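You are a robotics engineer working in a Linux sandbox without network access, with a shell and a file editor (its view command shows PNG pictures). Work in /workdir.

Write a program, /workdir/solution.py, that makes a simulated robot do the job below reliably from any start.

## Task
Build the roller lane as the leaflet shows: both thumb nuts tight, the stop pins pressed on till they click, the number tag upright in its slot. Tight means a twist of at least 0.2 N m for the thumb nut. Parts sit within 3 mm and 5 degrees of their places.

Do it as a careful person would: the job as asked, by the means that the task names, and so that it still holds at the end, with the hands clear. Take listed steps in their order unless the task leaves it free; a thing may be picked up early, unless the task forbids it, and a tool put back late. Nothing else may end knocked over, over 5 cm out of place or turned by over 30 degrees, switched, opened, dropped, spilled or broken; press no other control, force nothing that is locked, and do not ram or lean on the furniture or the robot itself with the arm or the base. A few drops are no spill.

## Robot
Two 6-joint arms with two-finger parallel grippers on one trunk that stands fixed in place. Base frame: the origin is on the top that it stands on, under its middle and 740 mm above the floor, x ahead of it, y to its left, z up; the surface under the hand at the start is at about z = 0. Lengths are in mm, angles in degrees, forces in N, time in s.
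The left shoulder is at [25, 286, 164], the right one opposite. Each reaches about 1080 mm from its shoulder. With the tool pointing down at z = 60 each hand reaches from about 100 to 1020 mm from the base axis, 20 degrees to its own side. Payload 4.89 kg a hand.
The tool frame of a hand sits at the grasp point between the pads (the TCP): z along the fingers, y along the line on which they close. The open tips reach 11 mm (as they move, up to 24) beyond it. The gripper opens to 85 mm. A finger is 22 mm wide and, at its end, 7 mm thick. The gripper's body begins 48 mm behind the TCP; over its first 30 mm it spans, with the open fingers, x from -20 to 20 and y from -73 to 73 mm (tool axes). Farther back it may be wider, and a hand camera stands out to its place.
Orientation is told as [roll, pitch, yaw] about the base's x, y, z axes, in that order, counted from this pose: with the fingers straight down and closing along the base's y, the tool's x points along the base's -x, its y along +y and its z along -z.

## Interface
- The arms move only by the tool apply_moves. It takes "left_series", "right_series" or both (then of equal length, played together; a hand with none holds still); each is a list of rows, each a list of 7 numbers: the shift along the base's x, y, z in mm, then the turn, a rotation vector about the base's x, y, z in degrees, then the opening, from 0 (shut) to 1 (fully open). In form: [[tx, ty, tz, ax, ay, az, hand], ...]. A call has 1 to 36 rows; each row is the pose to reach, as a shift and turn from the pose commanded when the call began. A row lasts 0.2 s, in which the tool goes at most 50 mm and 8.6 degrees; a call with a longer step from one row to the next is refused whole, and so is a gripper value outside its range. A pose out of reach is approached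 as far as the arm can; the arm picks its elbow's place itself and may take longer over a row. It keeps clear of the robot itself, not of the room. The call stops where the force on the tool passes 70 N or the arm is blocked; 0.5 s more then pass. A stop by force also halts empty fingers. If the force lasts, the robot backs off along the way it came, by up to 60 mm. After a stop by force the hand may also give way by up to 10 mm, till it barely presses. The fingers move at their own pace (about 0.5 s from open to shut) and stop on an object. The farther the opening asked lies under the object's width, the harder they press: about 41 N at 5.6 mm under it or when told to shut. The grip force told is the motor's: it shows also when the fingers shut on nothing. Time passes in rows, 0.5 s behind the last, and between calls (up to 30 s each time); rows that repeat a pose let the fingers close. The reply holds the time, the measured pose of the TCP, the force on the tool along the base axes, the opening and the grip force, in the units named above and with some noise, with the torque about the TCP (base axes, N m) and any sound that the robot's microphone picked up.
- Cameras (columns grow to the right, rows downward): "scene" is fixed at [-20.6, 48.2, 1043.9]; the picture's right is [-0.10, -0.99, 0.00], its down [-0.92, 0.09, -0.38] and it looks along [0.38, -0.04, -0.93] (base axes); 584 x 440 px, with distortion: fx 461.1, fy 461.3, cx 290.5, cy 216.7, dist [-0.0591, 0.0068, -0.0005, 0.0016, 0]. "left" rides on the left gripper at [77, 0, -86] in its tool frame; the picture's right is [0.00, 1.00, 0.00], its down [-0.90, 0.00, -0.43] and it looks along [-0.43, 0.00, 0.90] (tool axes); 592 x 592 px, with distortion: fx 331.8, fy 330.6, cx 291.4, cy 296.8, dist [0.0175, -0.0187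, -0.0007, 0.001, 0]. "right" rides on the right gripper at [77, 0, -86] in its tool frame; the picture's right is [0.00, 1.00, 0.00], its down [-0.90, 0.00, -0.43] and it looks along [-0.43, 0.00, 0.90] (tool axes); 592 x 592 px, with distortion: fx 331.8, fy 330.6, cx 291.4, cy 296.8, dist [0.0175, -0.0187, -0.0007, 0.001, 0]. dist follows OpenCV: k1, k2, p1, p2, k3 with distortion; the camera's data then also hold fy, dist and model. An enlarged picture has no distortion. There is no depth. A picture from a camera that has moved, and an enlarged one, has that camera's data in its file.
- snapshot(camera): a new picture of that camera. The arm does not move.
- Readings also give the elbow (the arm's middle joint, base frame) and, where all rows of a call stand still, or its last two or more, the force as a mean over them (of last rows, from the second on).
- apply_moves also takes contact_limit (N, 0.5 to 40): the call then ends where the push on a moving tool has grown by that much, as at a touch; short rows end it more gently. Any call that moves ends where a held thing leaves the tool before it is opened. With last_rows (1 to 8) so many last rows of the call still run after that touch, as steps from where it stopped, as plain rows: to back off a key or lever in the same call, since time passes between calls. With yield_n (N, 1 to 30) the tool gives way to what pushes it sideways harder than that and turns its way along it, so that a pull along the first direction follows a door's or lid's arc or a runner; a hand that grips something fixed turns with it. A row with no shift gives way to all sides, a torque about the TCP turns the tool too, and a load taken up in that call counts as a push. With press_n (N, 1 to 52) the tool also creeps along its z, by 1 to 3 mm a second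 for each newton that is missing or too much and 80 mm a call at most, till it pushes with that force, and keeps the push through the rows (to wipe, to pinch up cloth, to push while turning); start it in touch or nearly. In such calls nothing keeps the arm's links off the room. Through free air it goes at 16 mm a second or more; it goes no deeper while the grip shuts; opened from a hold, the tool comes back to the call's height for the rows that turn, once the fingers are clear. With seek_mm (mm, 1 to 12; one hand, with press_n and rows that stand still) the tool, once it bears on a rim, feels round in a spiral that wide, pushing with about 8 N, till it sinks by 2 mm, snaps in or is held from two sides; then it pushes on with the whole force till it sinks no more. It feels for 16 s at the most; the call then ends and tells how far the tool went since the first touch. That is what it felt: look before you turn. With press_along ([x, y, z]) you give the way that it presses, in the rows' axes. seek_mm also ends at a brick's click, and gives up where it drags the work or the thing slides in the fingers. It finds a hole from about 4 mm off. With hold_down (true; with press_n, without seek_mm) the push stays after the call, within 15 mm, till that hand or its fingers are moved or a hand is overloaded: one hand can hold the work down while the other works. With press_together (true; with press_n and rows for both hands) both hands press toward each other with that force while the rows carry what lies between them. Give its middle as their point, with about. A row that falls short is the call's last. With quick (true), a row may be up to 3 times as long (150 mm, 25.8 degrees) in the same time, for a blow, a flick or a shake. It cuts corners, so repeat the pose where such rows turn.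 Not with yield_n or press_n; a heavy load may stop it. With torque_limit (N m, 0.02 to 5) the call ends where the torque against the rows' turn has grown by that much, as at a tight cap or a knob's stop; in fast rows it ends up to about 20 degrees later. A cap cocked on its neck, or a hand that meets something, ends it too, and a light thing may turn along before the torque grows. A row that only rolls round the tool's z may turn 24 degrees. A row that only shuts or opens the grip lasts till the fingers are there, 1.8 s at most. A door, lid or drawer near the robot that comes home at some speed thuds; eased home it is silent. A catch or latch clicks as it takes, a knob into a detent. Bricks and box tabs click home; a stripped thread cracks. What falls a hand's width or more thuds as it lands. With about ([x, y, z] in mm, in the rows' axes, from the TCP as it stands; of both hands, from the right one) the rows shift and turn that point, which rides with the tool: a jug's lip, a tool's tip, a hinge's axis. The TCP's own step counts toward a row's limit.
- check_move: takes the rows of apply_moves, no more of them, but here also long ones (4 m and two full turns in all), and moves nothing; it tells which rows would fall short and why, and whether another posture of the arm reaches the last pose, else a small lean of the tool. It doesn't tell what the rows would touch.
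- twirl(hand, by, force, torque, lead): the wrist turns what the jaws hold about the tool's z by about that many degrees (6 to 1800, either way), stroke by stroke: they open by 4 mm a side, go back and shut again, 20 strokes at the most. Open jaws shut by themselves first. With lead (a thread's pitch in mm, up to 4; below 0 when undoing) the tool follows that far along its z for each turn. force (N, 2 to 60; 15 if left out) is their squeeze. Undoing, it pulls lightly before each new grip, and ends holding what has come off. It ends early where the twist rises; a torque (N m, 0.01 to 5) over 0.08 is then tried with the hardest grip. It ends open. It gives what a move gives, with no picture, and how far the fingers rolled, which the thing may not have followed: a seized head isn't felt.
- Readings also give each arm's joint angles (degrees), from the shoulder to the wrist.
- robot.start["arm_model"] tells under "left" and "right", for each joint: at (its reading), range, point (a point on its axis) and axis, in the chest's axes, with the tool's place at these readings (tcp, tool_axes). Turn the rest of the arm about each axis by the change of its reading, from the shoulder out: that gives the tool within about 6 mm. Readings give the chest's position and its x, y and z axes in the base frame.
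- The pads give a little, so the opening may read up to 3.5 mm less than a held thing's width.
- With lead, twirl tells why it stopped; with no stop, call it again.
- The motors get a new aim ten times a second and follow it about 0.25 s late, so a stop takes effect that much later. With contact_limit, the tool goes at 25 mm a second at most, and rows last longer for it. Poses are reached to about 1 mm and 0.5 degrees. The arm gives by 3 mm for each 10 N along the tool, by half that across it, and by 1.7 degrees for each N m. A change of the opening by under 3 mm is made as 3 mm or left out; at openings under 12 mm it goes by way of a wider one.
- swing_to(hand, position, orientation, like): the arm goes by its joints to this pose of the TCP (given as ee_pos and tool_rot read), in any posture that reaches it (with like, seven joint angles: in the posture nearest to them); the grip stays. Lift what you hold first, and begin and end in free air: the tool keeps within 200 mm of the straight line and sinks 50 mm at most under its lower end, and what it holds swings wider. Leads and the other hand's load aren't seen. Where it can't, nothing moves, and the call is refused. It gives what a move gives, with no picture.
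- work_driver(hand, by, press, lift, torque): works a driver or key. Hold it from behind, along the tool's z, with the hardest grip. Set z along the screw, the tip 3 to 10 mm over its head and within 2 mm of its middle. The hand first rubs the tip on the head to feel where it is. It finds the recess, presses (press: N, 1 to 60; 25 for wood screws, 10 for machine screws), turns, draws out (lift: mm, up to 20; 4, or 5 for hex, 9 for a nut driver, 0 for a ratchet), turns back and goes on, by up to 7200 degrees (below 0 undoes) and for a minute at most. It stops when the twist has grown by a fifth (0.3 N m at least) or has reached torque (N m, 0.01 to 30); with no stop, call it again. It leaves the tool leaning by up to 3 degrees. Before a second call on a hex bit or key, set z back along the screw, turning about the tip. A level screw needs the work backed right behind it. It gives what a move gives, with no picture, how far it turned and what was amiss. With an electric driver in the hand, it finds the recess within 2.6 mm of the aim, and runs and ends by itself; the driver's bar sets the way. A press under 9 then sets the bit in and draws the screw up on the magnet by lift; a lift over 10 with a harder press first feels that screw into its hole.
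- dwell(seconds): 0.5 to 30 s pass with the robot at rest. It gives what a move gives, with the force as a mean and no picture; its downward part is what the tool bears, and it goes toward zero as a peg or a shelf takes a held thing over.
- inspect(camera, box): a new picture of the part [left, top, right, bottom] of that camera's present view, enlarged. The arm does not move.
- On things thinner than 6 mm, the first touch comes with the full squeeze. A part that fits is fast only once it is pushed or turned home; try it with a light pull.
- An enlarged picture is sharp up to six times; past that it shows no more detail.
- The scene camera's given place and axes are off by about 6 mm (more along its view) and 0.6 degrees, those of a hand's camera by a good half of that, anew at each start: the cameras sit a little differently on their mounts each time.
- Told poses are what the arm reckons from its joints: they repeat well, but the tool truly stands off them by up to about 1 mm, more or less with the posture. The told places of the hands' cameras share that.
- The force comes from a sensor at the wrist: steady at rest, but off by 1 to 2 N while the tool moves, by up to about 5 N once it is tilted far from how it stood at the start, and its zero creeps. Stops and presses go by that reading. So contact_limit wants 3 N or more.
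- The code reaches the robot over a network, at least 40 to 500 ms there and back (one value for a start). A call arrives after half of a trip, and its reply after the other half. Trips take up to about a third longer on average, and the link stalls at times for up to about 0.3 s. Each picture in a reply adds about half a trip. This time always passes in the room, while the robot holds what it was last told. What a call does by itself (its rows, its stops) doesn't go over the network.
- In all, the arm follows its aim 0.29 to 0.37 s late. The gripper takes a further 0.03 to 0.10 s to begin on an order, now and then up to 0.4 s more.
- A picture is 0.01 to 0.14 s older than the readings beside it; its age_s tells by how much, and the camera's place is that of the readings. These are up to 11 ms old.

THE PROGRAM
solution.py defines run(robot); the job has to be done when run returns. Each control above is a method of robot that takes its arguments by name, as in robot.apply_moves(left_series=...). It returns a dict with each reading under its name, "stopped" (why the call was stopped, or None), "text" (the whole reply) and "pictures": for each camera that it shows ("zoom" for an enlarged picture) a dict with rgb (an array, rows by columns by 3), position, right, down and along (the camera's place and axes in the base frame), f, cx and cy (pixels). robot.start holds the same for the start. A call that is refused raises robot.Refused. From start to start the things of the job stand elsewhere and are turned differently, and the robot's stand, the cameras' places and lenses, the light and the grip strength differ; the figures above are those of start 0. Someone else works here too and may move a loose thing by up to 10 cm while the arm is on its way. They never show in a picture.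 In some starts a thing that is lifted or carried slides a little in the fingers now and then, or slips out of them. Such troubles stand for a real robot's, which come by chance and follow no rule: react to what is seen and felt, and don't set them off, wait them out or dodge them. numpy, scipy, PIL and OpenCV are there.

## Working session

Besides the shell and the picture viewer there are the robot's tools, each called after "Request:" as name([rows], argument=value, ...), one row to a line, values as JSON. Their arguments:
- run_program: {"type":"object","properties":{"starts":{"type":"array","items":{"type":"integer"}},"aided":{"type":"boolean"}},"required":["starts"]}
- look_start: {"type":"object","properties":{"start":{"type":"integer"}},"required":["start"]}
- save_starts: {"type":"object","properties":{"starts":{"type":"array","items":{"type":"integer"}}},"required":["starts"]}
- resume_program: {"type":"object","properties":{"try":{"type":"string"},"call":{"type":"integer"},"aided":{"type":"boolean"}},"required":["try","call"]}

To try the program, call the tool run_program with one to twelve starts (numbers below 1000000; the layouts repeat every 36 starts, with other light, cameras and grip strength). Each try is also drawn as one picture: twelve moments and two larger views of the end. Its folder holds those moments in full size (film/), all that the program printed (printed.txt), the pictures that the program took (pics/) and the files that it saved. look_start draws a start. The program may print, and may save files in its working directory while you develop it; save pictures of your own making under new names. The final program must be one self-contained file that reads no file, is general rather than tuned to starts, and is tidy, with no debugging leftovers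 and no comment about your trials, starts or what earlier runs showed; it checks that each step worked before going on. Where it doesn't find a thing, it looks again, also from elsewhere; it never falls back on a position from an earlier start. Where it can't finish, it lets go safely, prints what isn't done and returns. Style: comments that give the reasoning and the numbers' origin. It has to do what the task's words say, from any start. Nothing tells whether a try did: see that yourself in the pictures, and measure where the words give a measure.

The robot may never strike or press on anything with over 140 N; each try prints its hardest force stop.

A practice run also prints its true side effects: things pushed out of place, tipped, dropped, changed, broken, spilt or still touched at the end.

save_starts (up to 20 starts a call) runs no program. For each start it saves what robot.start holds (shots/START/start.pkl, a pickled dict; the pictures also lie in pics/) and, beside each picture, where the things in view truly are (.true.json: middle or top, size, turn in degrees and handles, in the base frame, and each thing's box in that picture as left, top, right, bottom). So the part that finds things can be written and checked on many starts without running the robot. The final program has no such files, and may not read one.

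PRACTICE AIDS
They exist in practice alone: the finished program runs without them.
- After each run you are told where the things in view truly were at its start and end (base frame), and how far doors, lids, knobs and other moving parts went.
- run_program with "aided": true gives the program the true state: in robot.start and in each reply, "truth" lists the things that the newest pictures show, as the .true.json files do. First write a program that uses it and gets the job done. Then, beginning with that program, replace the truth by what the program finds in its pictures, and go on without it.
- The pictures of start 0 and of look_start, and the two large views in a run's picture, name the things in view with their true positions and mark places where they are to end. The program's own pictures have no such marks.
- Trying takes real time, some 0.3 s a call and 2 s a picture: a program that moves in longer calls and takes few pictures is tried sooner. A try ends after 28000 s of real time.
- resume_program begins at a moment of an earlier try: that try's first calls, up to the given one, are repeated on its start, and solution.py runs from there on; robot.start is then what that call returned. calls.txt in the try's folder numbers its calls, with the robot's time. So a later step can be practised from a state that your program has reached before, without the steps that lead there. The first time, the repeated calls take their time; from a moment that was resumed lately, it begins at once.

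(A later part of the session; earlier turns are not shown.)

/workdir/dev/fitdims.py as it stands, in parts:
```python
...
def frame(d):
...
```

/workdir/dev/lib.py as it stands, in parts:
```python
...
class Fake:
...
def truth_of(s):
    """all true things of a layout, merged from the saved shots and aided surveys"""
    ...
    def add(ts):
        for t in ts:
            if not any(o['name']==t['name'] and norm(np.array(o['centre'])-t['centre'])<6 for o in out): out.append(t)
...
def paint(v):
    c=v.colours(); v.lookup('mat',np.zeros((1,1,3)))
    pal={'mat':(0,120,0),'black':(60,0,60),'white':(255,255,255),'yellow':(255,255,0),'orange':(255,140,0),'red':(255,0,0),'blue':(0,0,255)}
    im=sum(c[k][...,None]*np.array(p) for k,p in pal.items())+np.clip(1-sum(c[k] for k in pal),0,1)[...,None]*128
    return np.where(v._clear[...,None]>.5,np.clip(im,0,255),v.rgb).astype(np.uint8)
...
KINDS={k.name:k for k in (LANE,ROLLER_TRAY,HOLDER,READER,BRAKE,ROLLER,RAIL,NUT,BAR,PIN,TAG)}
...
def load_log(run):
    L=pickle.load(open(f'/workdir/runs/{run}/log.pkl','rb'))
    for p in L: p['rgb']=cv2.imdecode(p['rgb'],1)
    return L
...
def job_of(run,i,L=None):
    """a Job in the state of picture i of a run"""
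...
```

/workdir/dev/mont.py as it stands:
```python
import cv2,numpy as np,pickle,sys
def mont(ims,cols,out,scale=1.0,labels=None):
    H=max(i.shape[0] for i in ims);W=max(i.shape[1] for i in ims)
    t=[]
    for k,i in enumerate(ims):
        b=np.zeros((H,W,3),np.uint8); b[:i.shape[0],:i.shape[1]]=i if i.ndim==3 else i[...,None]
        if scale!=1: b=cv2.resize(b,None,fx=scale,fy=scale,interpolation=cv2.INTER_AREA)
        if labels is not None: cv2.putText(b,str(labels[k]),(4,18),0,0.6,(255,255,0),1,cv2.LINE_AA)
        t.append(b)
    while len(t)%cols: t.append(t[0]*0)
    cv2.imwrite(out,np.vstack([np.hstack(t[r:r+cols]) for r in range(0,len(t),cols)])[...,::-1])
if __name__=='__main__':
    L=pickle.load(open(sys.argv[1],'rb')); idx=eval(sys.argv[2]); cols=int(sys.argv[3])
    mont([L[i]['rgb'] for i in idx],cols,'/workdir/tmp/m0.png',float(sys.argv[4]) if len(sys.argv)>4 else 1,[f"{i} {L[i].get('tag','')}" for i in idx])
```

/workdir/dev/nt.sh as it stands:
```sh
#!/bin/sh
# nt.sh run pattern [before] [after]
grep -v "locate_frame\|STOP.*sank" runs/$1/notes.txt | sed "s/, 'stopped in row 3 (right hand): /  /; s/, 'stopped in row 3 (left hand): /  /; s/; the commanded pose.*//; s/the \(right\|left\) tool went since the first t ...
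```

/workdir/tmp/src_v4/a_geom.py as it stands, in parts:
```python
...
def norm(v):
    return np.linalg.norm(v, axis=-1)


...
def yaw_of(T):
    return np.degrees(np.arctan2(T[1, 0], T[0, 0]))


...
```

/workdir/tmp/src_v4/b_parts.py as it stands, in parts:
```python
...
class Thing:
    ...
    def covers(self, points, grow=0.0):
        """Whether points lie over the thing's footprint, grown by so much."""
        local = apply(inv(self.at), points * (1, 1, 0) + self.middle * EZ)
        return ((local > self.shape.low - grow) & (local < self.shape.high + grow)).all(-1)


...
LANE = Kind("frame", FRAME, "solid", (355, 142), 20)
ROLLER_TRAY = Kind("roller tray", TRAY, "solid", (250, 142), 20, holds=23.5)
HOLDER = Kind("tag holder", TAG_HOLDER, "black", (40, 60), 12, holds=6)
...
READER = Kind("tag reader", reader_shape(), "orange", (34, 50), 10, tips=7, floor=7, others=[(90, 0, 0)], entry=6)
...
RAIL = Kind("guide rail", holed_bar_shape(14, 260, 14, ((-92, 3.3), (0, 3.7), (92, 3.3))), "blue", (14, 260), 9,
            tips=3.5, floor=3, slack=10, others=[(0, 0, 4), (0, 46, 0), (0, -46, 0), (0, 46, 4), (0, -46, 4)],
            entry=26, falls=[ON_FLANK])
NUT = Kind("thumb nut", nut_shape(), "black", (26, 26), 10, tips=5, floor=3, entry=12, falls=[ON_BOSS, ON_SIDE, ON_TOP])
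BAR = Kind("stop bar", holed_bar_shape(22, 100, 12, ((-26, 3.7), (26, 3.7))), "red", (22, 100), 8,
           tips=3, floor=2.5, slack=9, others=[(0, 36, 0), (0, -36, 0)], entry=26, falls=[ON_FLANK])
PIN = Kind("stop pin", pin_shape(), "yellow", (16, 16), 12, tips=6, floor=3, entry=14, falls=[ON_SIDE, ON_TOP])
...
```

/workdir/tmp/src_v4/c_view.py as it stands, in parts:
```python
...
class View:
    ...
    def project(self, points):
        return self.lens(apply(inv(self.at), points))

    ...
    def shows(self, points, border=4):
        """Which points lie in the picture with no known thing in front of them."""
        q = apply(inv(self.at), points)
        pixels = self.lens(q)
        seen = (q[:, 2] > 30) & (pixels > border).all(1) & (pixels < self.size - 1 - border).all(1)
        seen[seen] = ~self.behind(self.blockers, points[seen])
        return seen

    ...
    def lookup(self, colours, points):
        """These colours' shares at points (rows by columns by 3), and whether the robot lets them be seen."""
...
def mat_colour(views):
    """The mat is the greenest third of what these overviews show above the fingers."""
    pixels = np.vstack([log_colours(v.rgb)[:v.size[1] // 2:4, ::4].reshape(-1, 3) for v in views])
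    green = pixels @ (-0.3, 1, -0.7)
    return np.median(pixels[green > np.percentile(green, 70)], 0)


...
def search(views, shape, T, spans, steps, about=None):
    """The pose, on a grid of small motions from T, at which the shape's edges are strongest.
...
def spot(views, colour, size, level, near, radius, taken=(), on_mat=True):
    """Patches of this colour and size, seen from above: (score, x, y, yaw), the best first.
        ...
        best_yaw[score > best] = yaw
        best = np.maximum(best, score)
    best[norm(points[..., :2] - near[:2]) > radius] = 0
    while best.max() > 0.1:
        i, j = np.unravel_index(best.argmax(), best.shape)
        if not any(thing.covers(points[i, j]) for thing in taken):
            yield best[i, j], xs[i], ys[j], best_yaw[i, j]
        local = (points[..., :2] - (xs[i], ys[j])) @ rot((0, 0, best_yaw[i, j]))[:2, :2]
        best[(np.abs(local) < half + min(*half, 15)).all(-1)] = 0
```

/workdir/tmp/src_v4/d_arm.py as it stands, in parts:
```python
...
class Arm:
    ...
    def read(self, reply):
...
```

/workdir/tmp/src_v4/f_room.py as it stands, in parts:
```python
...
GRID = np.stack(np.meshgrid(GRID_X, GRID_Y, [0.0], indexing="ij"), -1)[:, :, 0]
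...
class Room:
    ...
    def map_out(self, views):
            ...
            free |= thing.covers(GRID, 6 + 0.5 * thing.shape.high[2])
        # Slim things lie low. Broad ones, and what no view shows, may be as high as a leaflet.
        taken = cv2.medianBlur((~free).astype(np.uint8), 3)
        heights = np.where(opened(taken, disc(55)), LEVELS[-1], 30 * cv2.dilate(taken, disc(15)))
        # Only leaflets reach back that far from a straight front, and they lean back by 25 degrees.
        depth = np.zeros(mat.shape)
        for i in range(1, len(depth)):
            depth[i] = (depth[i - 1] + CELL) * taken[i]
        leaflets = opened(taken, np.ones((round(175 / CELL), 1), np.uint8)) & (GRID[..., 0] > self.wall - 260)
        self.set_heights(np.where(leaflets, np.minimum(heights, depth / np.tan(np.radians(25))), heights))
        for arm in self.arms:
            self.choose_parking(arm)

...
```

Request:
run_program(starts=[20,21,22,23,24,25])

```text
start 20: the program ran to its end; ended at 962 s after 409 calls; force stops 0; side effects: none; picture: runs/030_start20/film.png
truly, at the start (base frame, mm): lane frame middle [203.0, -60.0, 33.0], turned -107.0 degrees; tag reader middle [586.0, 225.0, 8.0], turned 96.0 degrees; lane roller middle [330.0, -292.0, 24.0], turned -89.0 degrees; brake roller middle [333.0, -460.0, 24.0], turned -89.0 degrees; lane roller middle [330.0, -334.0, 24.0], turned -89.0 degrees; lane roller middle [331.0, -376.0, 24.0], turned -89.0 degrees; lane roller middle [332.0, -418.0, 24.0], turned -89.0 degrees; lane roller middle [334.0, -502.0, 24.0], turned -89.0 degrees; guide rail middle [397.0, -15.0, 7.0], turned -90.0 degrees; guide rail middle [472.0, -42.0, 7.0], turned 97.0 degrees; stop bar middle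 [434.0, 277.0, 6.0], turned 174.0 degrees; number tag middle [328.0, 224.0, 24.0], turned -24.0 degrees; thumb nut middle [344.0, 316.0, 9.0], turned -102.0 degrees; stop pin middle [159.0, 166.0, 11.0], turned 142.0 degrees; thumb nut middle [438.0, 155.0, 9.0], turned -150.0 degrees; stop pin middle [201.0, 240.0, 11.0], turned -95.0 degrees
truly, at the end (base frame, mm): lane frame middle [203.0, -60.0, 33.0], turned -107.0 degrees; tag reader middle [194.0, -87.0, 15.0], turned 73.0 degrees; lane roller middle [201.0, -64.0, 35.0], turned -107.0 degrees; brake roller middle [214.0, -20.0, 35.0], turned -107.0 degrees; lane roller middle [189.0, -109.0, 35.0], turned -107.0 degrees; lane roller middle [176.0, -153.0, 35.0], turned -106.0 degrees; lane roller middle [161.0, -196.0, 35.0], turned -107.0 degrees; lane roller middle [229.0, 23.0, 35.0], turned -107.0 degrees; guide rail middle [133.0, -68.0, 47.0], turned -107.0 degrees; guide rail middle [256.0, -105.0, 47.0], turned 73.0 degrees; stop bar middle [240.0, 64.0, 36.0], turned 74.0 degrees; number tag middle [250.0, 99.0, 34.0], turned -17.0 degrees; thumb nut middle [256.0, -105.0, 62.0], turned -91.0 degrees; stop pin middle [265.0, 57.0, 53.0], turned 137.0 degrees; thumb nut middle [133.0, -68.0, 62.0], turned -105.0 degrees; stop pin middle [215.0, 72.0, 53.0], turned -97.0 degrees
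guide rail: the fingers didn't get down beside it
The lane is built.

start 21: the program ran to its end; ended at 1059 s after 402 calls; force stops 0; side effects: none; picture: runs/030_start21/film.png
truly, at the start (base frame, mm): lane frame middle [248.0, -74.0, 33.0], turned -97.0 degrees; tag reader middle [342.0, 199.0, 8.0], turned -155.0 degrees; lane roller middle [338.0, -330.0, 24.0], turned -99.0 degrees; brake roller middle [313.0, -496.0, 24.0], turned -99.0 degrees; lane roller middle [332.0, -372.0, 24.0], turned -99.0 degrees; lane roller middle [326.0, -413.0, 24.0], turned -99.0 degrees; lane roller middle [319.0, -455.0, 24.0], turned -99.0 degrees; lane roller middle [306.0, -538.0, 24.0], turned -99.0 degrees; guide rail middle [366.0, -70.0, 7.0], turned -91.0 degrees; guide rail middle [403.0, -40.0, 7.0], turned -91.0 degrees; stop bar middle [405.0, 353.0, 6.0], turned -139.0 degrees; number tag middle [153.0, 167.0, 24.0], turned 8.0 degrees; thumb nut middle [328.0, 296.0, 9.0], turned 91.0 degrees; stop pin middle [129.0, 101.0, 11.0], turned -92.0 degrees; thumb nut middle [39.0, 183.0, 9.0], turned -40.0 degrees; stop pin middle [419.0, 144.0, 11.0], turned -43.0 degrees
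truly, at the end (base frame, mm): lane frame middle [247.0, -75.0, 33.0], turned -97.0 degrees; tag reader middle [243.0, -102.0, 15.0], turned 82.0 degrees; lane roller middle [247.0, -79.0, 35.0], turned -98.0 degrees; brake roller middle [253.0, -34.0, 35.0], turned -98.0 degrees; lane roller middle [241.0, -125.0, 35.0], turned -98.0 degrees; lane roller middle [235.0, -170.0, 35.0], turned -97.0 degrees; lane roller middle [229.0, -216.0, 35.0], turned -97.0 degrees; lane roller middle [258.0, 12.0, 35.0], turned -98.0 degrees; guide rail middle [307.0, -111.0, 47.0], turned -97.0 degrees; guide rail middle [180.0, -93.0, 47.0], turned -98.0 degrees; stop bar middle [264.0, 55.0, 36.0], turned 83.0 degrees; number tag middle [268.0, 90.0, 34.0], turned -8.0 degrees; thumb nut middle [180.0, -94.0, 62.0], turned 117.0 degrees; stop pin middle [289.0, 51.0, 53.0], turned -106.0 degrees; thumb nut middle [307.0, -110.0, 62.0], turned -54.0 degrees; stop pin middle [238.0, 58.0, 53.0], turned -33.0 degrees
The lane is built.

start 22: the program ran to its end; ended at 992 s after 415 calls; force stops 0; side effects: none; picture: runs/030_start22/film.png
truly, at the start (base frame, mm): lane frame middle [314.0, -18.0, 33.0], turned -88.0 degrees; tag reader middle [269.0, 317.0, 8.0], turned 105.0 degrees; lane roller middle [267.0, -296.0, 24.0], turned -89.0 degrees; brake roller middle [271.0, -464.0, 24.0], turned -89.0 degrees; lane roller middle [268.0, -338.0, 24.0], turned -89.0 degrees; lane roller middle [269.0, -380.0, 24.0], turned -89.0 degrees; lane roller middle [270.0, -422.0, 24.0], turned -89.0 degrees; lane roller middle [272.0, -506.0, 24.0], turned -89.0 degrees; guide rail middle [421.0, 7.0, 7.0], turned -89.0 degrees; guide rail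 middle [485.0, 42.0, 7.0], turned -96.0 degrees; stop bar middle [567.0, 315.0, 6.0], turned 131.0 degrees; number tag middle [389.0, 234.0, 24.0], turned 22.0 degrees; thumb nut middle [476.0, 314.0, 9.0], turned 62.0 degrees; stop pin middle [450.0, 247.0, 11.0], turned -113.0 degrees; thumb nut middle [128.0, 186.0, 9.0], turned -3.0 degrees; stop pin middle [262.0, 379.0, 11.0], turned 76.0 degrees
truly, at the end (base frame, mm): lane frame middle [312.0, -19.0, 33.0], turned -88.0 degrees; tag reader middle [313.0, -47.0, 15.0], turned 93.0 degrees; guide rail middle [377.0, -45.0, 47.0], turned -87.0 degrees; guide rail middle [250.0, -49.0, 47.0], turned -88.0 degrees; stop bar middle [307.0, 111.0, 36.0], turned 93.0 degrees; number tag middle [305.0, 147.0, 34.0], turned 2.0 degrees; thumb nut middle [378.0, -44.0, 62.0], turned 88.0 degrees; stop pin middle [281.0, 110.0, 53.0], turned -110.0 degrees; thumb nut middle [250.0, -50.0, 62.0], turned 9.0 degrees; stop pin middle [333.0, 112.0, 53.0], turned 68.0 degrees
lane roller: it slipped out of the fingers
The lane is built.

start 23: the program ran to its end; ended at 461 s after 212 calls; force stops 0; side effects: none; picture: runs/030_start23/film.png
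truly, at the start (base frame, mm): lane frame middle [313.0, -13.0, 33.0], turned -88.0 degrees; tag reader middle [237.0, 233.0, 8.0], turned -122.0 degrees; lane roller middle [320.0, -272.0, 24.0], turned -95.0 degrees; brake roller middle [305.0, -439.0, 24.0], turned -95.0 degrees; lane roller middle [316.0, -314.0, 24.0], turned -95.0 degrees; lane roller middle [312.0, -356.0, 24.0], turned -95.0 degrees; lane roller middle [308.0, -398.0, 24.0], turned -95.0 degrees; lane roller middle [301.0, -481.0, 24.0], turned -95.0 degrees; guide rail middle [416.0, -20.0, 7.0], turned -91.0 degrees; guide rail middle [602.0, -268.0, 7.0], turned -84.0 degrees; stop bar middle [389.0, 258.0, 6.0], turned 14.0 degrees; number tag middle [317.0, 281.0, 24.0], turned -13.0 degrees; thumb nut middle [149.0, 168.0, 9.0], turned 144.0 degrees; stop pin middle [216.0, 409.0, 11.0], turned -107.0 degrees; thumb nut middle [238.0, 340.0, 9.0], turned -32.0 degrees; stop pin middle [445.0, 386.0, 11.0], turned 165.0 degrees
truly, at the end (base frame, mm): lane frame middle [313.0, -13.0, 33.0], turned -88.0 degrees; tag reader middle [314.0, -41.0, 15.0], turned 92.0 degrees; lane roller middle [314.0, -18.0, 35.0], turned -89.0 degrees; brake roller middle [312.0, 28.0, 35.0], turned -88.0 degrees; lane roller middle [311.0, 74.0, 35.0], turned -89.0 degrees; lane roller middle [316.0, -109.0, 35.0], turned -88.0 degrees; lane roller middle [317.0, -156.0, 35.0], turned -88.0 degrees; lane roller middle [314.0, -64.0, 35.0], turned -89.0 degrees; guide rail middle [416.0, -20.0, 7.0], turned -91.0 degrees; guide rail middle [250.0, -42.0, 47.0], turned 92.0 degrees; stop bar middle [389.0, 258.0, 6.0], turned 14.0 degrees; number tag middle [317.0, 281.0, 24.0], turned -13.0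 degrees; thumb nut middle [149.0, 168.0, 9.0], turned 144.0 degrees; stop pin middle [216.0, 409.0, 11.0], turned -107.0 degrees; thumb nut middle [238.0, 340.0, 9.0], turned -32.0 degrees; stop pin middle [445.0, 386.0, 11.0], turned 165.0 degrees
guide rail: it slipped out of the fingers
Stopped: no grip reaches both the guide rail and its place
Not done: guide rail not fitted; thumb nut not fitted; thumb nut not fitted; stop bar not fitted; stop pin not fitted; stop pin not fitted; number tag not fitted

start 24: the program ran to its end; ended at 1070 s after 417 calls; force stops 0; side effects: none; picture: runs/030_start24/film.png
truly, at the start (base frame, mm): lane frame middle [183.0, 101.0, 33.0], turned 88.0 degrees; tag reader middle [494.0, 506.0, 8.0], turned 93.0 degrees; lane roller middle [296.0, -174.0, 24.0], turned -89.0 degrees; brake roller middle [300.0, -342.0, 24.0], turned -89.0 degrees; lane roller middle [297.0, -216.0, 24.0], turned -89.0 degrees; lane roller middle [298.0, -258.0, 24.0], turned -89.0 degrees; lane roller middle [299.0, -300.0, 24.0], turned -89.0 degrees; lane roller middle [300.0, -384.0, 24.0], turned -89.0 degrees; guide rail middle [360.0, 94.0, 7.0], turned -81.0 degrees; guide rail middle [430.0, 90.0, 7.0], turned -81.0 degrees; stop bar middle [468.0, 312.0, 6.0], turned 16.0 degrees; number tag middle [302.0, 376.0, 24.0], turned 0.0 degrees; thumb nut middle [269.0, 315.0, 9.0], turned -118.0 degrees; stop pin middle [359.0, 274.0, 11.0], turned 105.0 degrees; thumb nut middle [287.0, 444.0, 9.0], turned -128.0 degrees; stop pin middle [395.0, 406.0, 11.0], turned 112.0 degrees
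truly, at the end (base frame, mm): lane frame middle [182.0, 100.0, 33.0], turned 88.0 degrees; tag reader middle [182.0, 128.0, 15.0], turned 88.0 degrees; lane roller middle [182.0, 105.0, 35.0], turned -92.0 degrees; brake roller middle [181.0, 59.0, 35.0], turned -92.0 degrees; lane roller middle [184.0, 151.0, 35.0], turned -92.0 degrees; lane roller middle [185.0, 197.0, 35.0], turned -92.0 degrees; lane roller middle [186.0, 243.0, 35.0], turned 88.0 degrees; lane roller middle [180.0, 13.0, 35.0], turned -92.0 degrees; guide rail middle [247.0, 126.0, 47.0], turned -92.0 degrees; guide rail middle [119.0, 129.0, 47.0], turned -92.0 degrees; number tag middle [177.0, -66.0, 34.0], turned -2.0 degrees; stop pin middle [152.0, -29.0, 53.0], turned 104.0 degrees
The lane is built.

start 25: the program ran to its end; ended at 990 s after 417 calls; force stops 0; side effects: none; picture: runs/030_start25/film.png
truly, at the start (base frame, mm): lane frame middle [215.0, -11.0, 33.0], turned -102.0 degrees; lane roller middle [218.0, -252.0, 24.0], turned -75.0 degrees; brake roller middle [261.0, -414.0, 24.0], turned -75.0 degrees; lane roller middle [229.0, -292.0, 24.0], turned -75.0 degrees; lane roller middle [239.0, -333.0, 24.0], turned -75.0 degrees; lane roller middle [250.0, -373.0, 24.0], turned -75.0 degrees; lane roller middle [272.0, -455.0, 24.0], turned -75.0 degrees; guide rail middle [370.0, 24.0, 7.0], turned -92.0 degrees; guide rail middle [418.0, -5.0, 7.0], turned -87.0 degrees; stop bar middle [390.0, 278.0, 6.0], turned 118.0 degrees; number tag middle [236.0, 246.0, 24.0], turned -26.0 degrees; thumb nut middle [457.0, 396.0, 9.0], turned -27.0 degrees; stop pin middle [305.0, 306.0, 11.0], turned -5.0 degrees; thumb nut middle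 [354.0, 425.0, 9.0], turned 48.0 degrees; leaflet middle [553.0, -30.0, 133.0], turned -91.0 degrees; tag holder middle [236.0, 246.0, 10.0], turned -116.0 degrees
truly, at the end (base frame, mm): lane frame middle [214.0, -11.0, 33.0], turned -102.0 degrees; tag reader middle [209.0, -38.0, 15.0], turned -102.0 degrees; lane roller middle [204.0, -61.0, 35.0], turned -103.0 degrees; brake roller middle [223.0, 29.0, 35.0], turned -102.0 degrees; lane roller middle [214.0, -16.0, 35.0], turned 78.0 degrees; lane roller middle [195.0, -106.0, 35.0], turned -102.0 degrees; lane roller middle [185.0, -150.0, 35.0], turned -102.0 degrees; lane roller middle [233.0, 74.0, 35.0], turned -102.0 degrees; guide rail middle [146.0, -24.0, 47.0], turned -102.0 degrees; guide rail middle [271.0, -51.0, 47.0], turned -102.0 degrees; stop bar middle [241.0, 116.0, 36.0], turned 78.0 degrees; number tag middle [249.0, 151.0, 34.0], turned -12.0 degrees; stop pin middle [216.0, 122.0, 53.0], turned -52.0 degrees; thumb nut middle [146.0, -25.0, 62.0], turned 79.0 degrees; stop pin middle [267.0, 111.0, 53.0], turned -141.0 degrees
The lane is built.
```

```bash
cd /workdir && tail -12 runs/030_start23/notes.txt | cut -c1-220; echo; dev/nt.sh 030_start20 "TROUBLE" 6 8; echo; dev/nt.sh 030_start22 "TROUBLE" 5 6
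```

```text
  [190 397s] EXAM #42 guide rail q 1.15 [ 609.6 -286.7    7. ] [0.02 0.   1.  ] cpu 11
  [190 397s] choose ===== guide rail right cost 1.32 tilt 0  
  [192 412s] locate #43 guide rail [0.96, 0.96] 
  [195 419s] lower proud 0.19 off [-0.44  0.08] deg 0.14 
  [198 423s] pick opening 14.0 grip 35.9
  [202 436s] in_hand #44 [0.7, 0.93, 0.93] [-0.81 -0.56 -2.24 -0.17  0.1   0.09] 
  [202 436s] locate_frame [0.67, 0.67] [313.09 -41.01   0.16] -88.29
  [205 444s] lower proud 0.02 off [0.05 0.53] deg 0.36 touch 0N
  [209 448s] locate_frame [0.67, 0.67] [313.34 -40.89   0.02] -88.28
  [209 448s] put #45 [(0.84, array([-0. ,  0.3, -0.2, -0. ])), (0.84, array([-0. ,  0.3, -0.2, -0. ]))]
  [209 448s] choose TROUBLE no grip reaches both the guide rail and its place
cpu 51.38

  [142 254s] in_hand #31 [0.64, 0.64, 0.65] [ 0.49  0.87 -0.12 -0.03 -0.3  -0.11] 
  [145 261s] lower proud -0.75 off [-0.61 -0.03] deg 0.32 touch 1N
  [149 265s] put #32 [(0.67, array([ 0. , -0.4,  0.5, -0.3])), (0.67, array([ 0. , -0.4,  0.5, -0.3]))]
  [149 265s] choose ===== guide rail right cost 1.18 tilt 0  
  [151 269s] locate #33 guide rail [0.98, 0.98] 
  [154 275s] lower proud 6.57 off [0.38 0.15] deg 0.18 touch 1N
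  [155 277s] pick TROUBLE the fingers didn't get down beside it
  [162 291s] EXAM #36 guide rail q 1.21 [379.   48.1   7.2] [0.03 0.   1.  ] cpu 13
  [162 291s] choose ===== guide rail right cost 1.16 tilt 0  
  [165 311s] locate #37 guide rail [0.98, 0.98] 
  [168 318s] lower proud -0.19 off [-1.11 -0.03] deg 0.15 
  [171 322s] pick opening 14.1 grip 35.5
  [173 324s] in_hand #38 [0.79, 0.92, 0.92] [ 0.7   0.07  1.48  0.37 -0.1  -0.15] 
  [176 332s] lower proud 1.13 off [-0.3   0.45] deg 0.49 touch -0N
  [180 335s] put #39 [(0.9, array([-0.4,  0.4, -0. ,  0.2])), (0.9, array([-0.4,  0.4, -0. ,  0.2]))]

  [100 194s] choose ===== lane roller right cost 2.63 tilt 10  
  [103 202s] locate #24 roller tray [0.67, 0.67] 
  [103 202s] locate #24 lane roller [0.67, 0.77, 0.79] 
  [106 209s] lower proud 0.03 off [ 0.5  -0.13] deg 0.2 
   STOP call 109 stopped in row 5 (right hand): the held thing left the tool
  [109 213s] pick TROUBLE it slipped out of the fingers
  [116 227s] EXAM #27 lane roller q 0.9 [ 270.  -424.5   23.4] [0.   0.01 1.  ] cpu 9
  [116 227s] choose ===== lane roller right cost 2.45 tilt 10  
  [118 238s] locate #28 lane roller [0.85, 0.85] 
  [121 245s] lower proud -0.33 off [0.1  0.17] deg 0.14 
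  [124 249s] pick opening 21.6 grip 40.6
  [127 256s] in_hand #29 [0.8, 0.78, 0.78] [ 0.39 -0.15  0.18  0.3  -0.1  -0.06] 
```

```bash
cd /workdir && dev/nt.sh 030_start23 "pick TROUBLE\|TROUBLE it" 8 6; python3 - <<'E'
exec(open('/workdir/dev/lib.py').read())
L=load_log('030_start23')
for i in (13,len(L)-1): print([(n,T[:3,3].round(),round(yaw_of(T)),pl) for n,T,pl in L[i]['things'] if 'rail' in n])
print([(p['i'],p['tag'],p['hand']) for p in L[32:]])
mont([L[i]['rgb'] for i in (33,36,43)],3,'/workdir/tmp/m0.png',0.8)
E
```

```text
  [164 346s] pick opening 21.7 grip 35.8
  [166 348s] in_hand #37 [0.64, 0.63, 0.65] [ 0.53  0.06 -0.5  -0.06 -0.   -0.33] 
  [169 355s] lower proud 0.02 off [ 0.15 -0.22] deg 0.21 touch 1N
  [173 360s] put #38 [(0.73, array([0.2, 0. , 0.6, 0.3])), (0.73, array([0.2, 0. , 0.6, 0.3]))]
  [173 360s] choose ===== guide rail right cost 1.32 tilt 0  
  [176 367s] locate #39 guide rail [0.44, 0.45] 
  [179 374s] lower proud -0.38 off [-0.31  0.17] deg 0.14 
   STOP call 182 stopped in row 5 (right hand): the held thing left the tool
  [182 378s] pick TROUBLE it slipped out of the fingers
  [190 397s] EXAM #42 guide rail q 1.15 [ 609.6 -286.7    7. ] [0.02 0.   1.  ] cpu 11
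  [190 397s] choose ===== guide rail right cost 1.32 tilt 0  
  [192 412s] locate #43 guide rail [0.96, 0.96] 
  [195 419s] lower proud 0.19 off [-0.44  0.08] deg 0.14 
  [198 423s] pick opening 14.0 grip 35.9
  [202 436s] in_hand #44 [0.7, 0.93, 0.93] [-0.81 -0.56 -2.24 -0.17  0.1   0.09] 
[('guide rail', array([ 608., -311.,    0.]), 7, False), ('guide rail', array([418., -19.,   0.]), 0, False)]
[('guide rail', array([249., -43.,  40.]), 2, False), ('guide rail', array([418., -19.,   0.]), 0, False)]
[(32, 'put', 'right'), (33, 'pick', 'right'), (34, 'hover', 'right'), (35, 'put', 'right'), (36, 'pick', 'right'), (37, 'hover', 'right'), (38, 'put', 'right'), (39, 'pick', 'right'), (40, 'look_around', 'right'), (41, 'look_around', 'right'), (42, 'look_around', 'right'), (43, 'pick', 'right'), (44, 'hover', 'right'), (45, 'put', 'right')]
```

View /workdir/runs/030_start23/film.png

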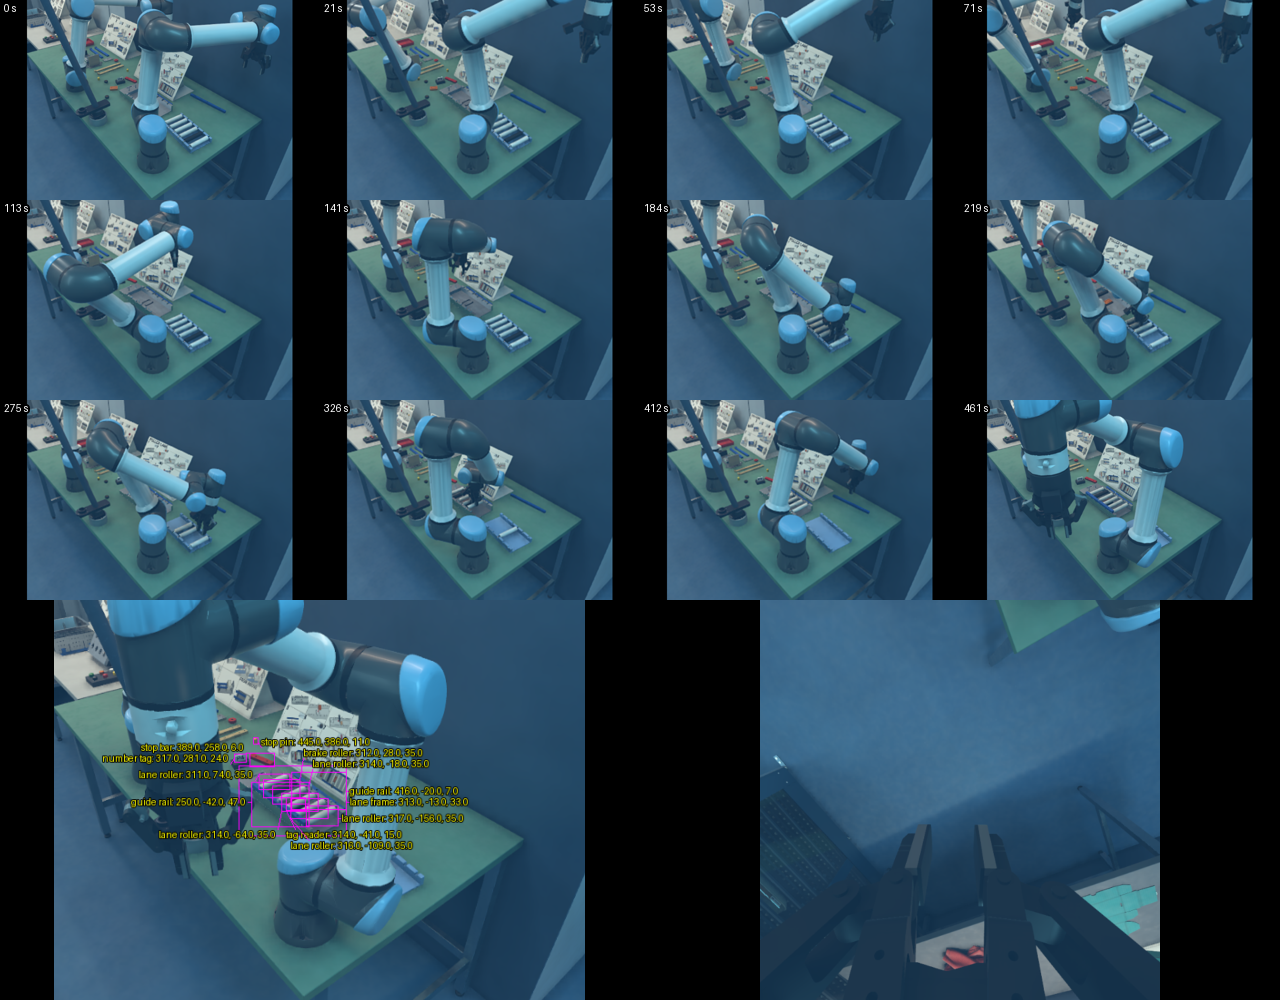

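```bash
cd /workdir && cat > dev/t34.py <<'E'
exec(open('/workdir/dev/lib.py').read())
run=sys.argv[1]; L=load_log(run); J=job_of(run,len(L)-1,L); R=J.room
def top(vs):
    im=0;n=0
    for v in vs:
        s=v.lookup((),GRID)[0][...,None]; im=im+s*cv2.remap(v.rgb,v.project(GRID).astype(np.float32),None,1); n=n+s
    return (im/np.maximum(n,.01)).astype(np.uint8)
a=top(J.first); h=cv2.cvtColor((R.heights*.9).astype(np.uint8),cv2.COLOR_GRAY2RGB); h[(R.heights==0)&R.table]=(0,90,0); h[(R.heights==30)]=(200,120,0)
for t in L[12]['things']: h[Thing(KINDS[t[0]],t[1]).covers(GRID)]=(80,80,255)
print(R.wall)
f=lambda x:cv2.resize(x[30:200,60:340][::-1,::-1],None,fx=2.6,fy=2.6,interpolation=0)
mont([f(a),f(h)],2,'/workdir/tmp/m0.png',1)
mont([v.rgb for v in J.first[3:7]]+[paint(v) for v in J.first[3:7]],4,'/workdir/tmp/m1.png',0.62)
E
python3 dev/t34.py 030_start23
```

```text
745.0Traceback (most recent call last):
  File "/workdir/dev/t34.py", line 13, in <module>
    mont([v.rgb for v in J.first[3:7]]+[paint(v) for v in J.first[3:7]],4,'/workdir/tmp/m1.png',0.62)
                                        ~~~~~^^^
  File "<string>", line 29, in paint
  File "/workdir/src/c_view.py", line 157, in lookup
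    return np.array([cv2.remap(self.colours()[c], at, None, cv2.INTER_LINEAR) * seen for c in colours] + [seen])
                               ~~~~~~~~~~~~~~^^^
KeyError: 'm'
```

View /workdir/tmp/m0.png

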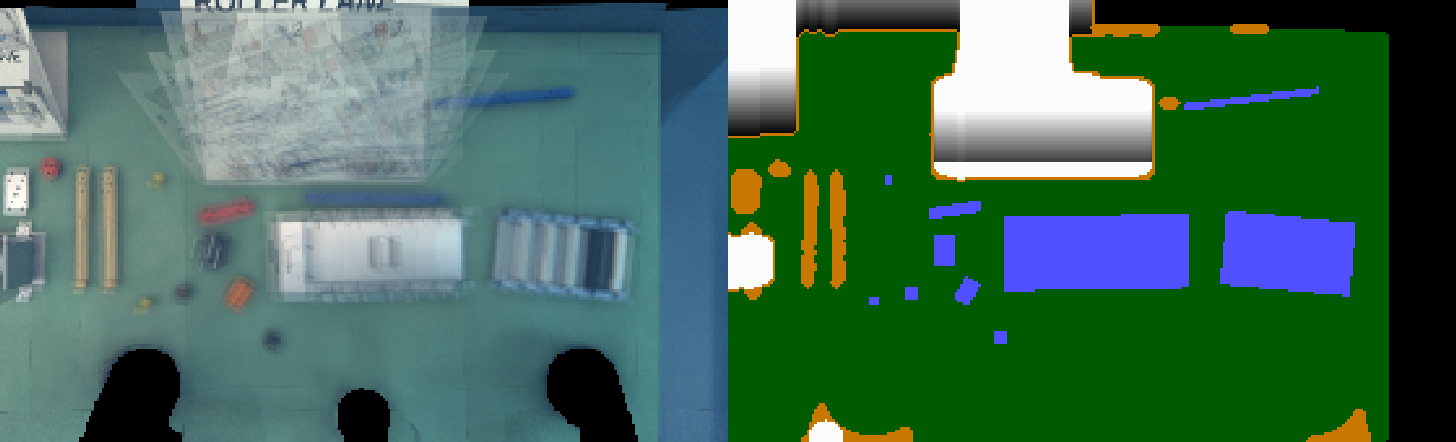

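View /workdir/tmp/m1.png

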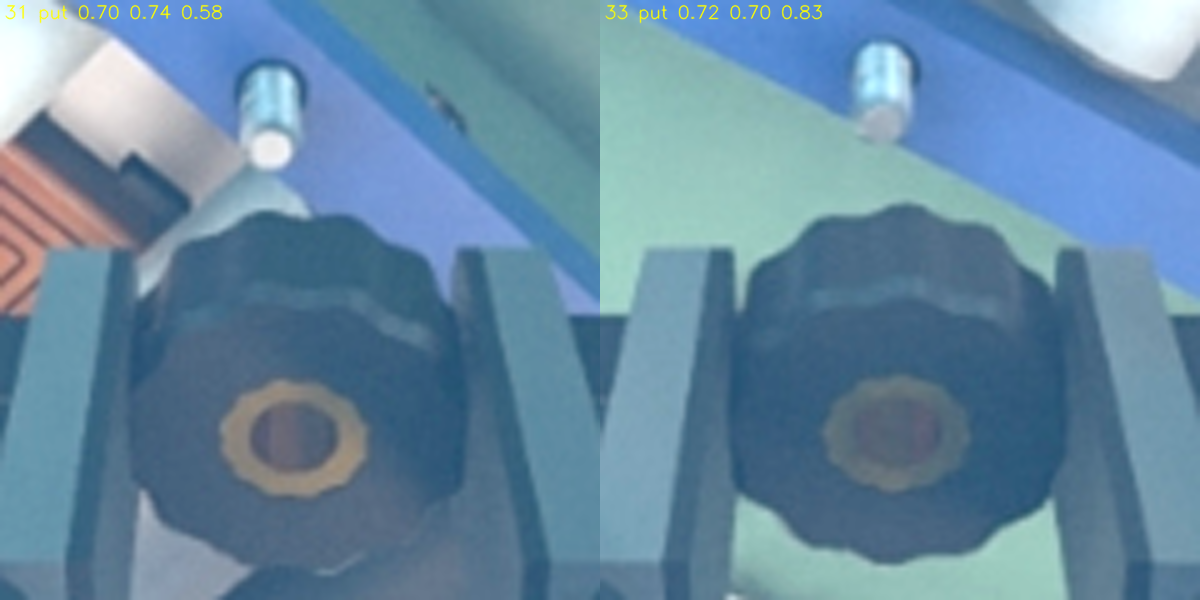

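```bash
cd /workdir && sed -i "s/v.lookup('mat',/v.lookup(('mat',),/" dev/lib.py && python3 - <<'E'
exec(open('/workdir/dev/lib.py').read())
import re
walls={}
for f in glob.glob('/workdir/runs/*/notes.txt'):
    m=re.search(r'survey \[.*?\] (\S+)',open(f).read())
    if m: walls.setdefault(int(f.split('start')[1].split('/')[0])%36,set()).add(int(float(m.group(1))))
for s in range(36):
    T=truth_of(s); lf=[t for t in T if t['name']=='leaflet']; rails=sorted(int(t['centre'][0]) for t in T if t['name']=='guide rail')
    print(s,[(int(t['centre'][0]),int(t['centre'][1]),int(t['yaw'])) for t in lf],rails,walls.get(s,''),end=' | ')
    if s%2: print()
L=load_log('030_start23'); print([(n,T[:3,3].round()) for n,T,pl in L[12]['things'] if 'rail' in n])
E
```

```text
0 [] [376, 411] {690} | 1 [(586, 17, -91)] [409, 442] {735} | 
2 [] [409, 465] {730} | 3 [(601, 78, -92)] [406, 436] {745, 740} | 
4 [(605, -238, -92)] [415, 467] {730} | 5 [] [409, 467] {745} | 
6 [] [392, 456] {745} | 7 [] [472, 500] {735} | 
8 [(583, 92, -90)] [406, 455] {735} | 9 [(625, -20, -90)] [374, 461]  | 
10 [] [396, 475] {735} | 11 [(509, 8, -93)] [286, 361]  | 
12 [] [416, 454] {745} | 13 [] [425, 464] {730} | 
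14 [] [348, 392] {685} | 15 [] [406, 451] {730} | 
16 [] [283, 332]  | 17 [] [301, 355] {630} | 
18 [] [415, 469]  | 19 [] [314, 412] {685} | 
20 [] [397, 472] {730} | 21 [] [366, 403] {685} | 
22 [] [421, 485] {735} | 23 [] [416, 602] {745} | 
24 [] [360, 430] {735} | 25 [(553, -30, -91)] [370, 418] {685} | 
26 [(545, 36, -88)] [370, 411]  | 27 [(565, 48, -91)] [338, 429]  | 
28 [(615, 19, -92)] [412, 475]  | 29 [] [402, 481]  | 
30 [(498, -10, -93)] [309, 355]  | 31 [] [429, 461]  | 
32 [(625, 470, -90)] [403, 444]  | 33 [] [415, 490]  | 
34 [(625, -70, -90)] [407, 477]  | 35 [] [417, 471]  | 
[('guide rail', array([ 608., -307.,    0.]))]
```

```bash
cd /workdir && python3 dev/t34.py 030_start23 && cat > dev/t35.py <<'E'
# survey scores for each kind: the needed ones and the runner-up
exec(open('/workdir/dev/lib.py').read())
for f in sorted(glob.glob('/workdir/runs/%s/log.pkl'%sys.argv[1])):
    run=f.split('/')[-2]; L=load_log(run); J=job_of(run,14,L); V=J.first[:7]; out=[]
    for a in J.arms:
        m=mat_colour([v for v in V if v.hand==a.name])
        for v in V:
            if v.hand==a.name: v.mat=m; v._colours=None
    th=[t for t in J.things if t.kind in (LANE,ROLLER_TRAY)]
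    for kind,count in ((HOLDER,1),(READER,1),(RAIL,2),(BAR,1),(NUT,2),(PIN,2)):
        s=list(itertools.islice(spot(V,kind.colour,kind.size,kind.level,J.frame.middle,650,th),count+1))
        th+=[t for t in J.things if t.kind is kind]
        out.append(kind.name.split()[-1]+' '+' '.join('%.2f'%x[0] for x in s[:count])+'|'+' '.join('%.2f'%x[0] for x in s[count:]))
    print(run[-2:],len(J.first),'  '.join(out),flush=True)
E
python3 dev/t35.py "030*"
```

```text
745.0
20 7 holder 0.78|0.35  reader 0.80|0.15  rail 0.69 0.69|0.33  bar 0.77|0.30  nut 0.71 0.70|0.40  pin 0.79 0.77|
21 7 holder 0.77|0.36  reader 0.82|0.23  rail 0.66 0.57|0.32  bar 0.81|0.28  nut 0.74 0.55|0.46  pin 0.76 0.65|0.12
22 7 holder 0.65|0.42  reader 0.72|0.21  rail 0.60 0.55|0.30  bar 0.64|0.26  nut 0.65 0.64|0.50  pin 0.61 0.61|0.10
23 13 holder 0.65|0.42  reader 0.64|0.17  rail 0.50 0.30|0.22  bar 0.51|0.24  nut 0.69 0.63|0.39  pin 0.50 0.50|0.32
24 7 holder 0.78|0.40  reader 0.82|0.21  rail 0.65 0.63|0.35  bar 0.80|0.31  nut 0.77 0.75|0.51  pin 0.78 0.58|0.17
25 7 holder 0.80|0.38  reader 0.85|0.19  rail 0.81 0.75|0.38  bar 0.74|0.28  nut 0.81 0.65|0.34  pin 0.69 0.62|0.14
```

View /workdir/tmp/m1.png

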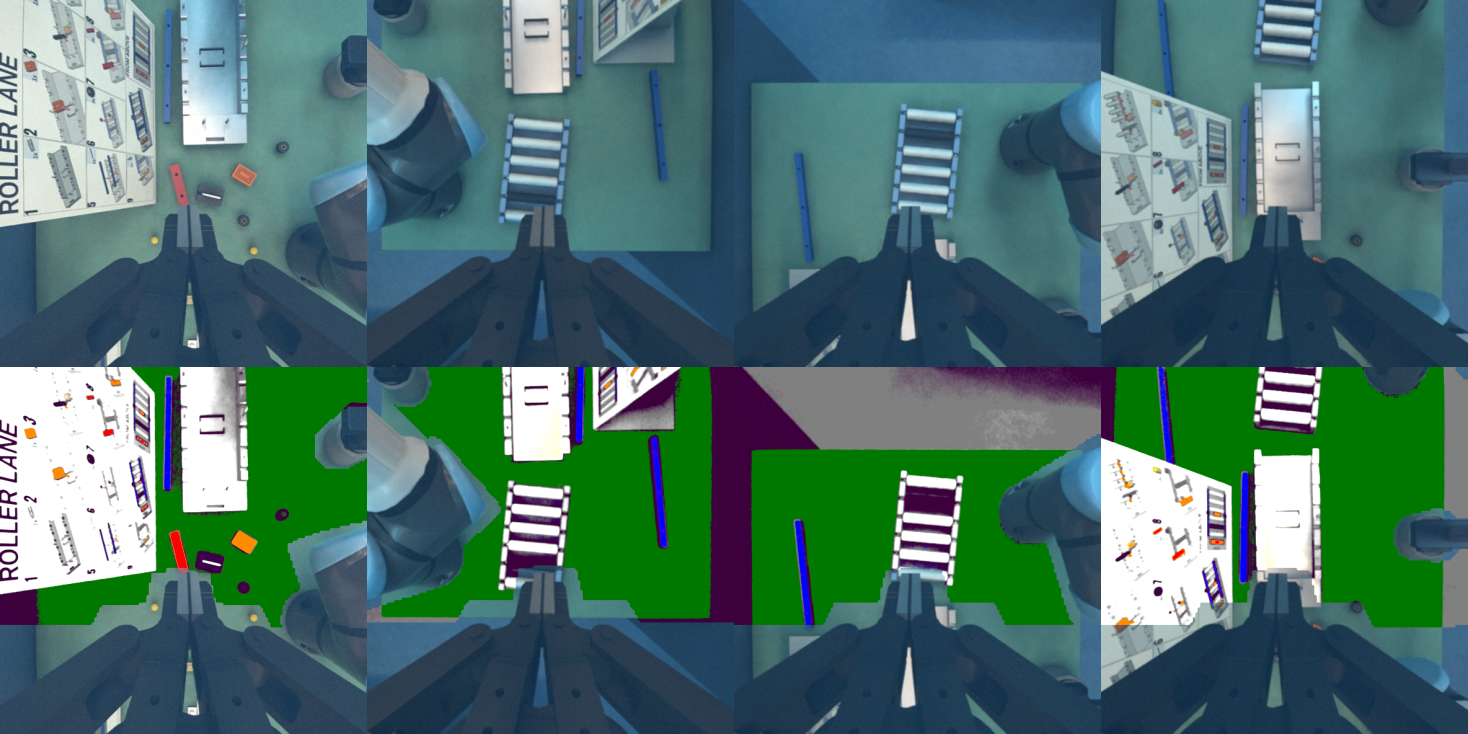

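```bash
cd /workdir && sed -i 's/        best\[(np.abs(local) < half + min(\*half, 15)).all(-1)\] = 0/        best[(np.abs(local) < size).all(-1)] = 0  # patches that overlap this one/' src/c_view.py && sed -i 's/self.wall - 260)/self.wall - 340)/' src/f_room.py && ls runs | tr '\n' ' ' && cat > dev/t35.py <<'E'
# survey scores for each kind: the needed ones and the runner-up
exec(open('/workdir/dev/lib.py').read())
ims=[];lab=[]
for run in sys.argv[2:]:
    L=load_log(run); J=job_of(run,14,L); V=J.first[:7]; out=[]
    for a in J.arms:
        m=mat_colour([v for v in V if v.hand==a.name])
        for v in V:
            if v.hand==a.name: v.mat=m; v._colours=None
    th=[t for t in J.things if t.kind in (LANE,ROLLER_TRAY)]
    for kind,count in ((HOLDER,1),(READER,1),(RAIL,2),(BAR,1),(NUT,2),(PIN,2)):
        s=list(itertools.islice(spot(V,kind.colour,kind.size,kind.level,J.frame.middle,650,th),count+1))
        th+=[t for t in J.things if t.kind is kind]
        out.append(kind.name.split()[-1][:3]+' %.2f'%s[count-1][0]+'|'+' '.join('%.2f'%x[0] for x in s[count:]))
        if len(s)>count and s[count][0]>0.62*s[count-1][0]:
            c=np.array([*s[count][1:3],kind.level]); v=min([v for v in V if v.shows(c[None],20)[0]] or V,key=lambda v:norm(v.eye-c)); u=v.project(c); S=120; sc=S/2/(60*v.focal[0]/norm(v.eye-c))
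            im=cv2.warpAffine(v.rgb,np.array([[sc,0,S/2-sc*u[0]],[0,sc,S/2-sc*u[1]]]),(S,S)); cv2.circle(im,(S//2,S//2),16,(255,0,255),1); ims.append(im); lab.append(run[-2:]+kind.name.split()[-1][:3]+'%d,%d'%tuple(c[:2]))
    print(run[-2:],'  '.join(out),flush=True)
mont(ims,10,'/workdir/tmp/%s.png'%sys.argv[1],1,lab)
E
```

```text
003_start0 004_start0 005_start0 006_start0 007_start0 008_start0 009_start0 009_start1 010_start0 010_start7 011_start7 012_start0 012_start1 012_start11 012_start16 012_start18 012_start2 012_start3 012_start32 012_start4 012_start5 012_start8 012_start9 013_start7 014_start0 015_start1 015_start2 015_start3 015_start4 015_start5 015_start6 015_start7 015_start8 016_start1 016_start2 016_start3 016_start4 016_start5 016_start6 017_start1 018_start1 019_start1 020_start1 020_start2 021_start1 022_start1 023_start1 023_start2 024_start10 024_start12 024_start13 024_start14 024_start15 024_start17 024_start19 024_start2 024_start3 024_start6 025_start17 026_start17 027_start17 027_start19 027_start3 028_start19 029_start1 029_start4 029_start7 030_start20 030_start21 030_start22 030_start23 030_start24 030_start25 
```

```bash
cd /workdir && (python3 dev/t35.py m0 024_start{10,12,13,14,15,17,19,2,3,6} > tmp/a.txt 2>&1 & python3 dev/t35.py m1 029_start{1,4,7} 030_start{20,21,22,23,24,25} > tmp/b.txt 2>&1; wait); cat tmp/a.txt tmp/b.txt; python3 -c "
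import cv2,numpy as np
a,b=cv2.imread('tmp/m0.png'),cv2.imread('tmp/m1.png'); w=max(a.shape[1],b.shape[1]); cv2.imwrite('tmp/m0.png',np.vstack([np.pad(x,((0,0),(0,w-x.shape[1]),(0,0))) for x in (a,b)]))"
```

```text
10 hol 0.81|0.50  rea 0.87|0.20  rai 0.55|0.24  bar 0.80|0.25  nut 0.74|0.46  pin 0.70|
12 hol 0.74|0.43  rea 0.75|0.20  rai 0.53|0.27  bar 0.69|0.25  nut 0.55|0.46  pin 0.58|0.22
13 hol 0.75|0.45  rea 0.72|0.19  rai 0.65|0.25  bar 0.58|0.23  nut 0.62|0.37  pin 0.50|0.22
14 hol 0.80|0.37  rea 0.84|0.23  rai 0.69|0.26  bar 0.89|0.25  nut 0.75|0.47  pin 0.93|0.14
15 hol 0.82|0.36  rea 0.94|0.17  rai 0.81|0.26  bar 0.91|0.25  nut 0.66|0.37  pin 0.91|
17 hol 0.80|0.42  rea 0.92|0.23  rai 0.57|0.27  bar 0.71|0.27  nut 0.68|0.43  pin 0.90|
19 hol 0.76|0.36  rea 0.85|0.17  rai 0.50|0.22  bar 0.73|0.29  nut 0.75|0.33  pin 0.61|0.11
t2 hol 0.68|0.51  rea 0.75|0.18  rai 0.75|0.27  bar 0.74|0.25  nut 0.61|0.36  pin 0.62|0.18
t3 hol 0.80|0.40  rea 0.96|0.18  rai 0.62|0.26  bar 0.87|0.26  nut 0.75|0.35  pin 0.86|
t6 hol 0.71|0.38  rea 0.59|0.19  rai 0.59|0.26  bar 0.84|0.24  nut 0.62|0.41  pin 0.55|0.24
t1 hol 0.78|0.48  rea 0.80|0.15  rai 0.39|0.23  bar 0.73|0.25  nut 0.75|0.51  pin 0.65|0.15
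t4 hol 0.75|0.34  rea 0.76|0.11  rai 0.78|0.27  bar 0.84|0.25  nut 0.82|0.40  pin 0.89|0.18
t7 hol 0.76|0.47  rea 0.89|0.22  rai 0.73|0.37  bar 0.82|0.25  nut 0.81|0.35  pin 0.83|0.13
20 hol 0.78|0.35  rea 0.80|0.15  rai 0.69|0.23  bar 0.77|0.25  nut 0.70|0.40  pin 0.77|
21 hol 0.77|0.36  rea 0.82|0.23  rai 0.57|0.24  bar 0.81|0.25  nut 0.55|0.46  pin 0.65|0.12
22 hol 0.65|0.42  rea 0.72|0.21  rai 0.55|0.26  bar 0.64|0.26  nut 0.64|0.50  pin 0.61|0.10
23 hol 0.65|0.42  rea 0.64|0.17  rai 0.30|0.22  bar 0.51|0.24  nut 0.63|0.39  pin 0.50|0.32
24 hol 0.78|0.40  rea 0.82|0.21  rai 0.63|0.28  bar 0.80|0.26  nut 0.75|0.51  pin 0.58|0.17
25 hol 0.80|0.38  rea 0.85|0.19  rai 0.75|0.25  bar 0.74|0.25  nut 0.65|0.34  pin 0.62|0.14
```

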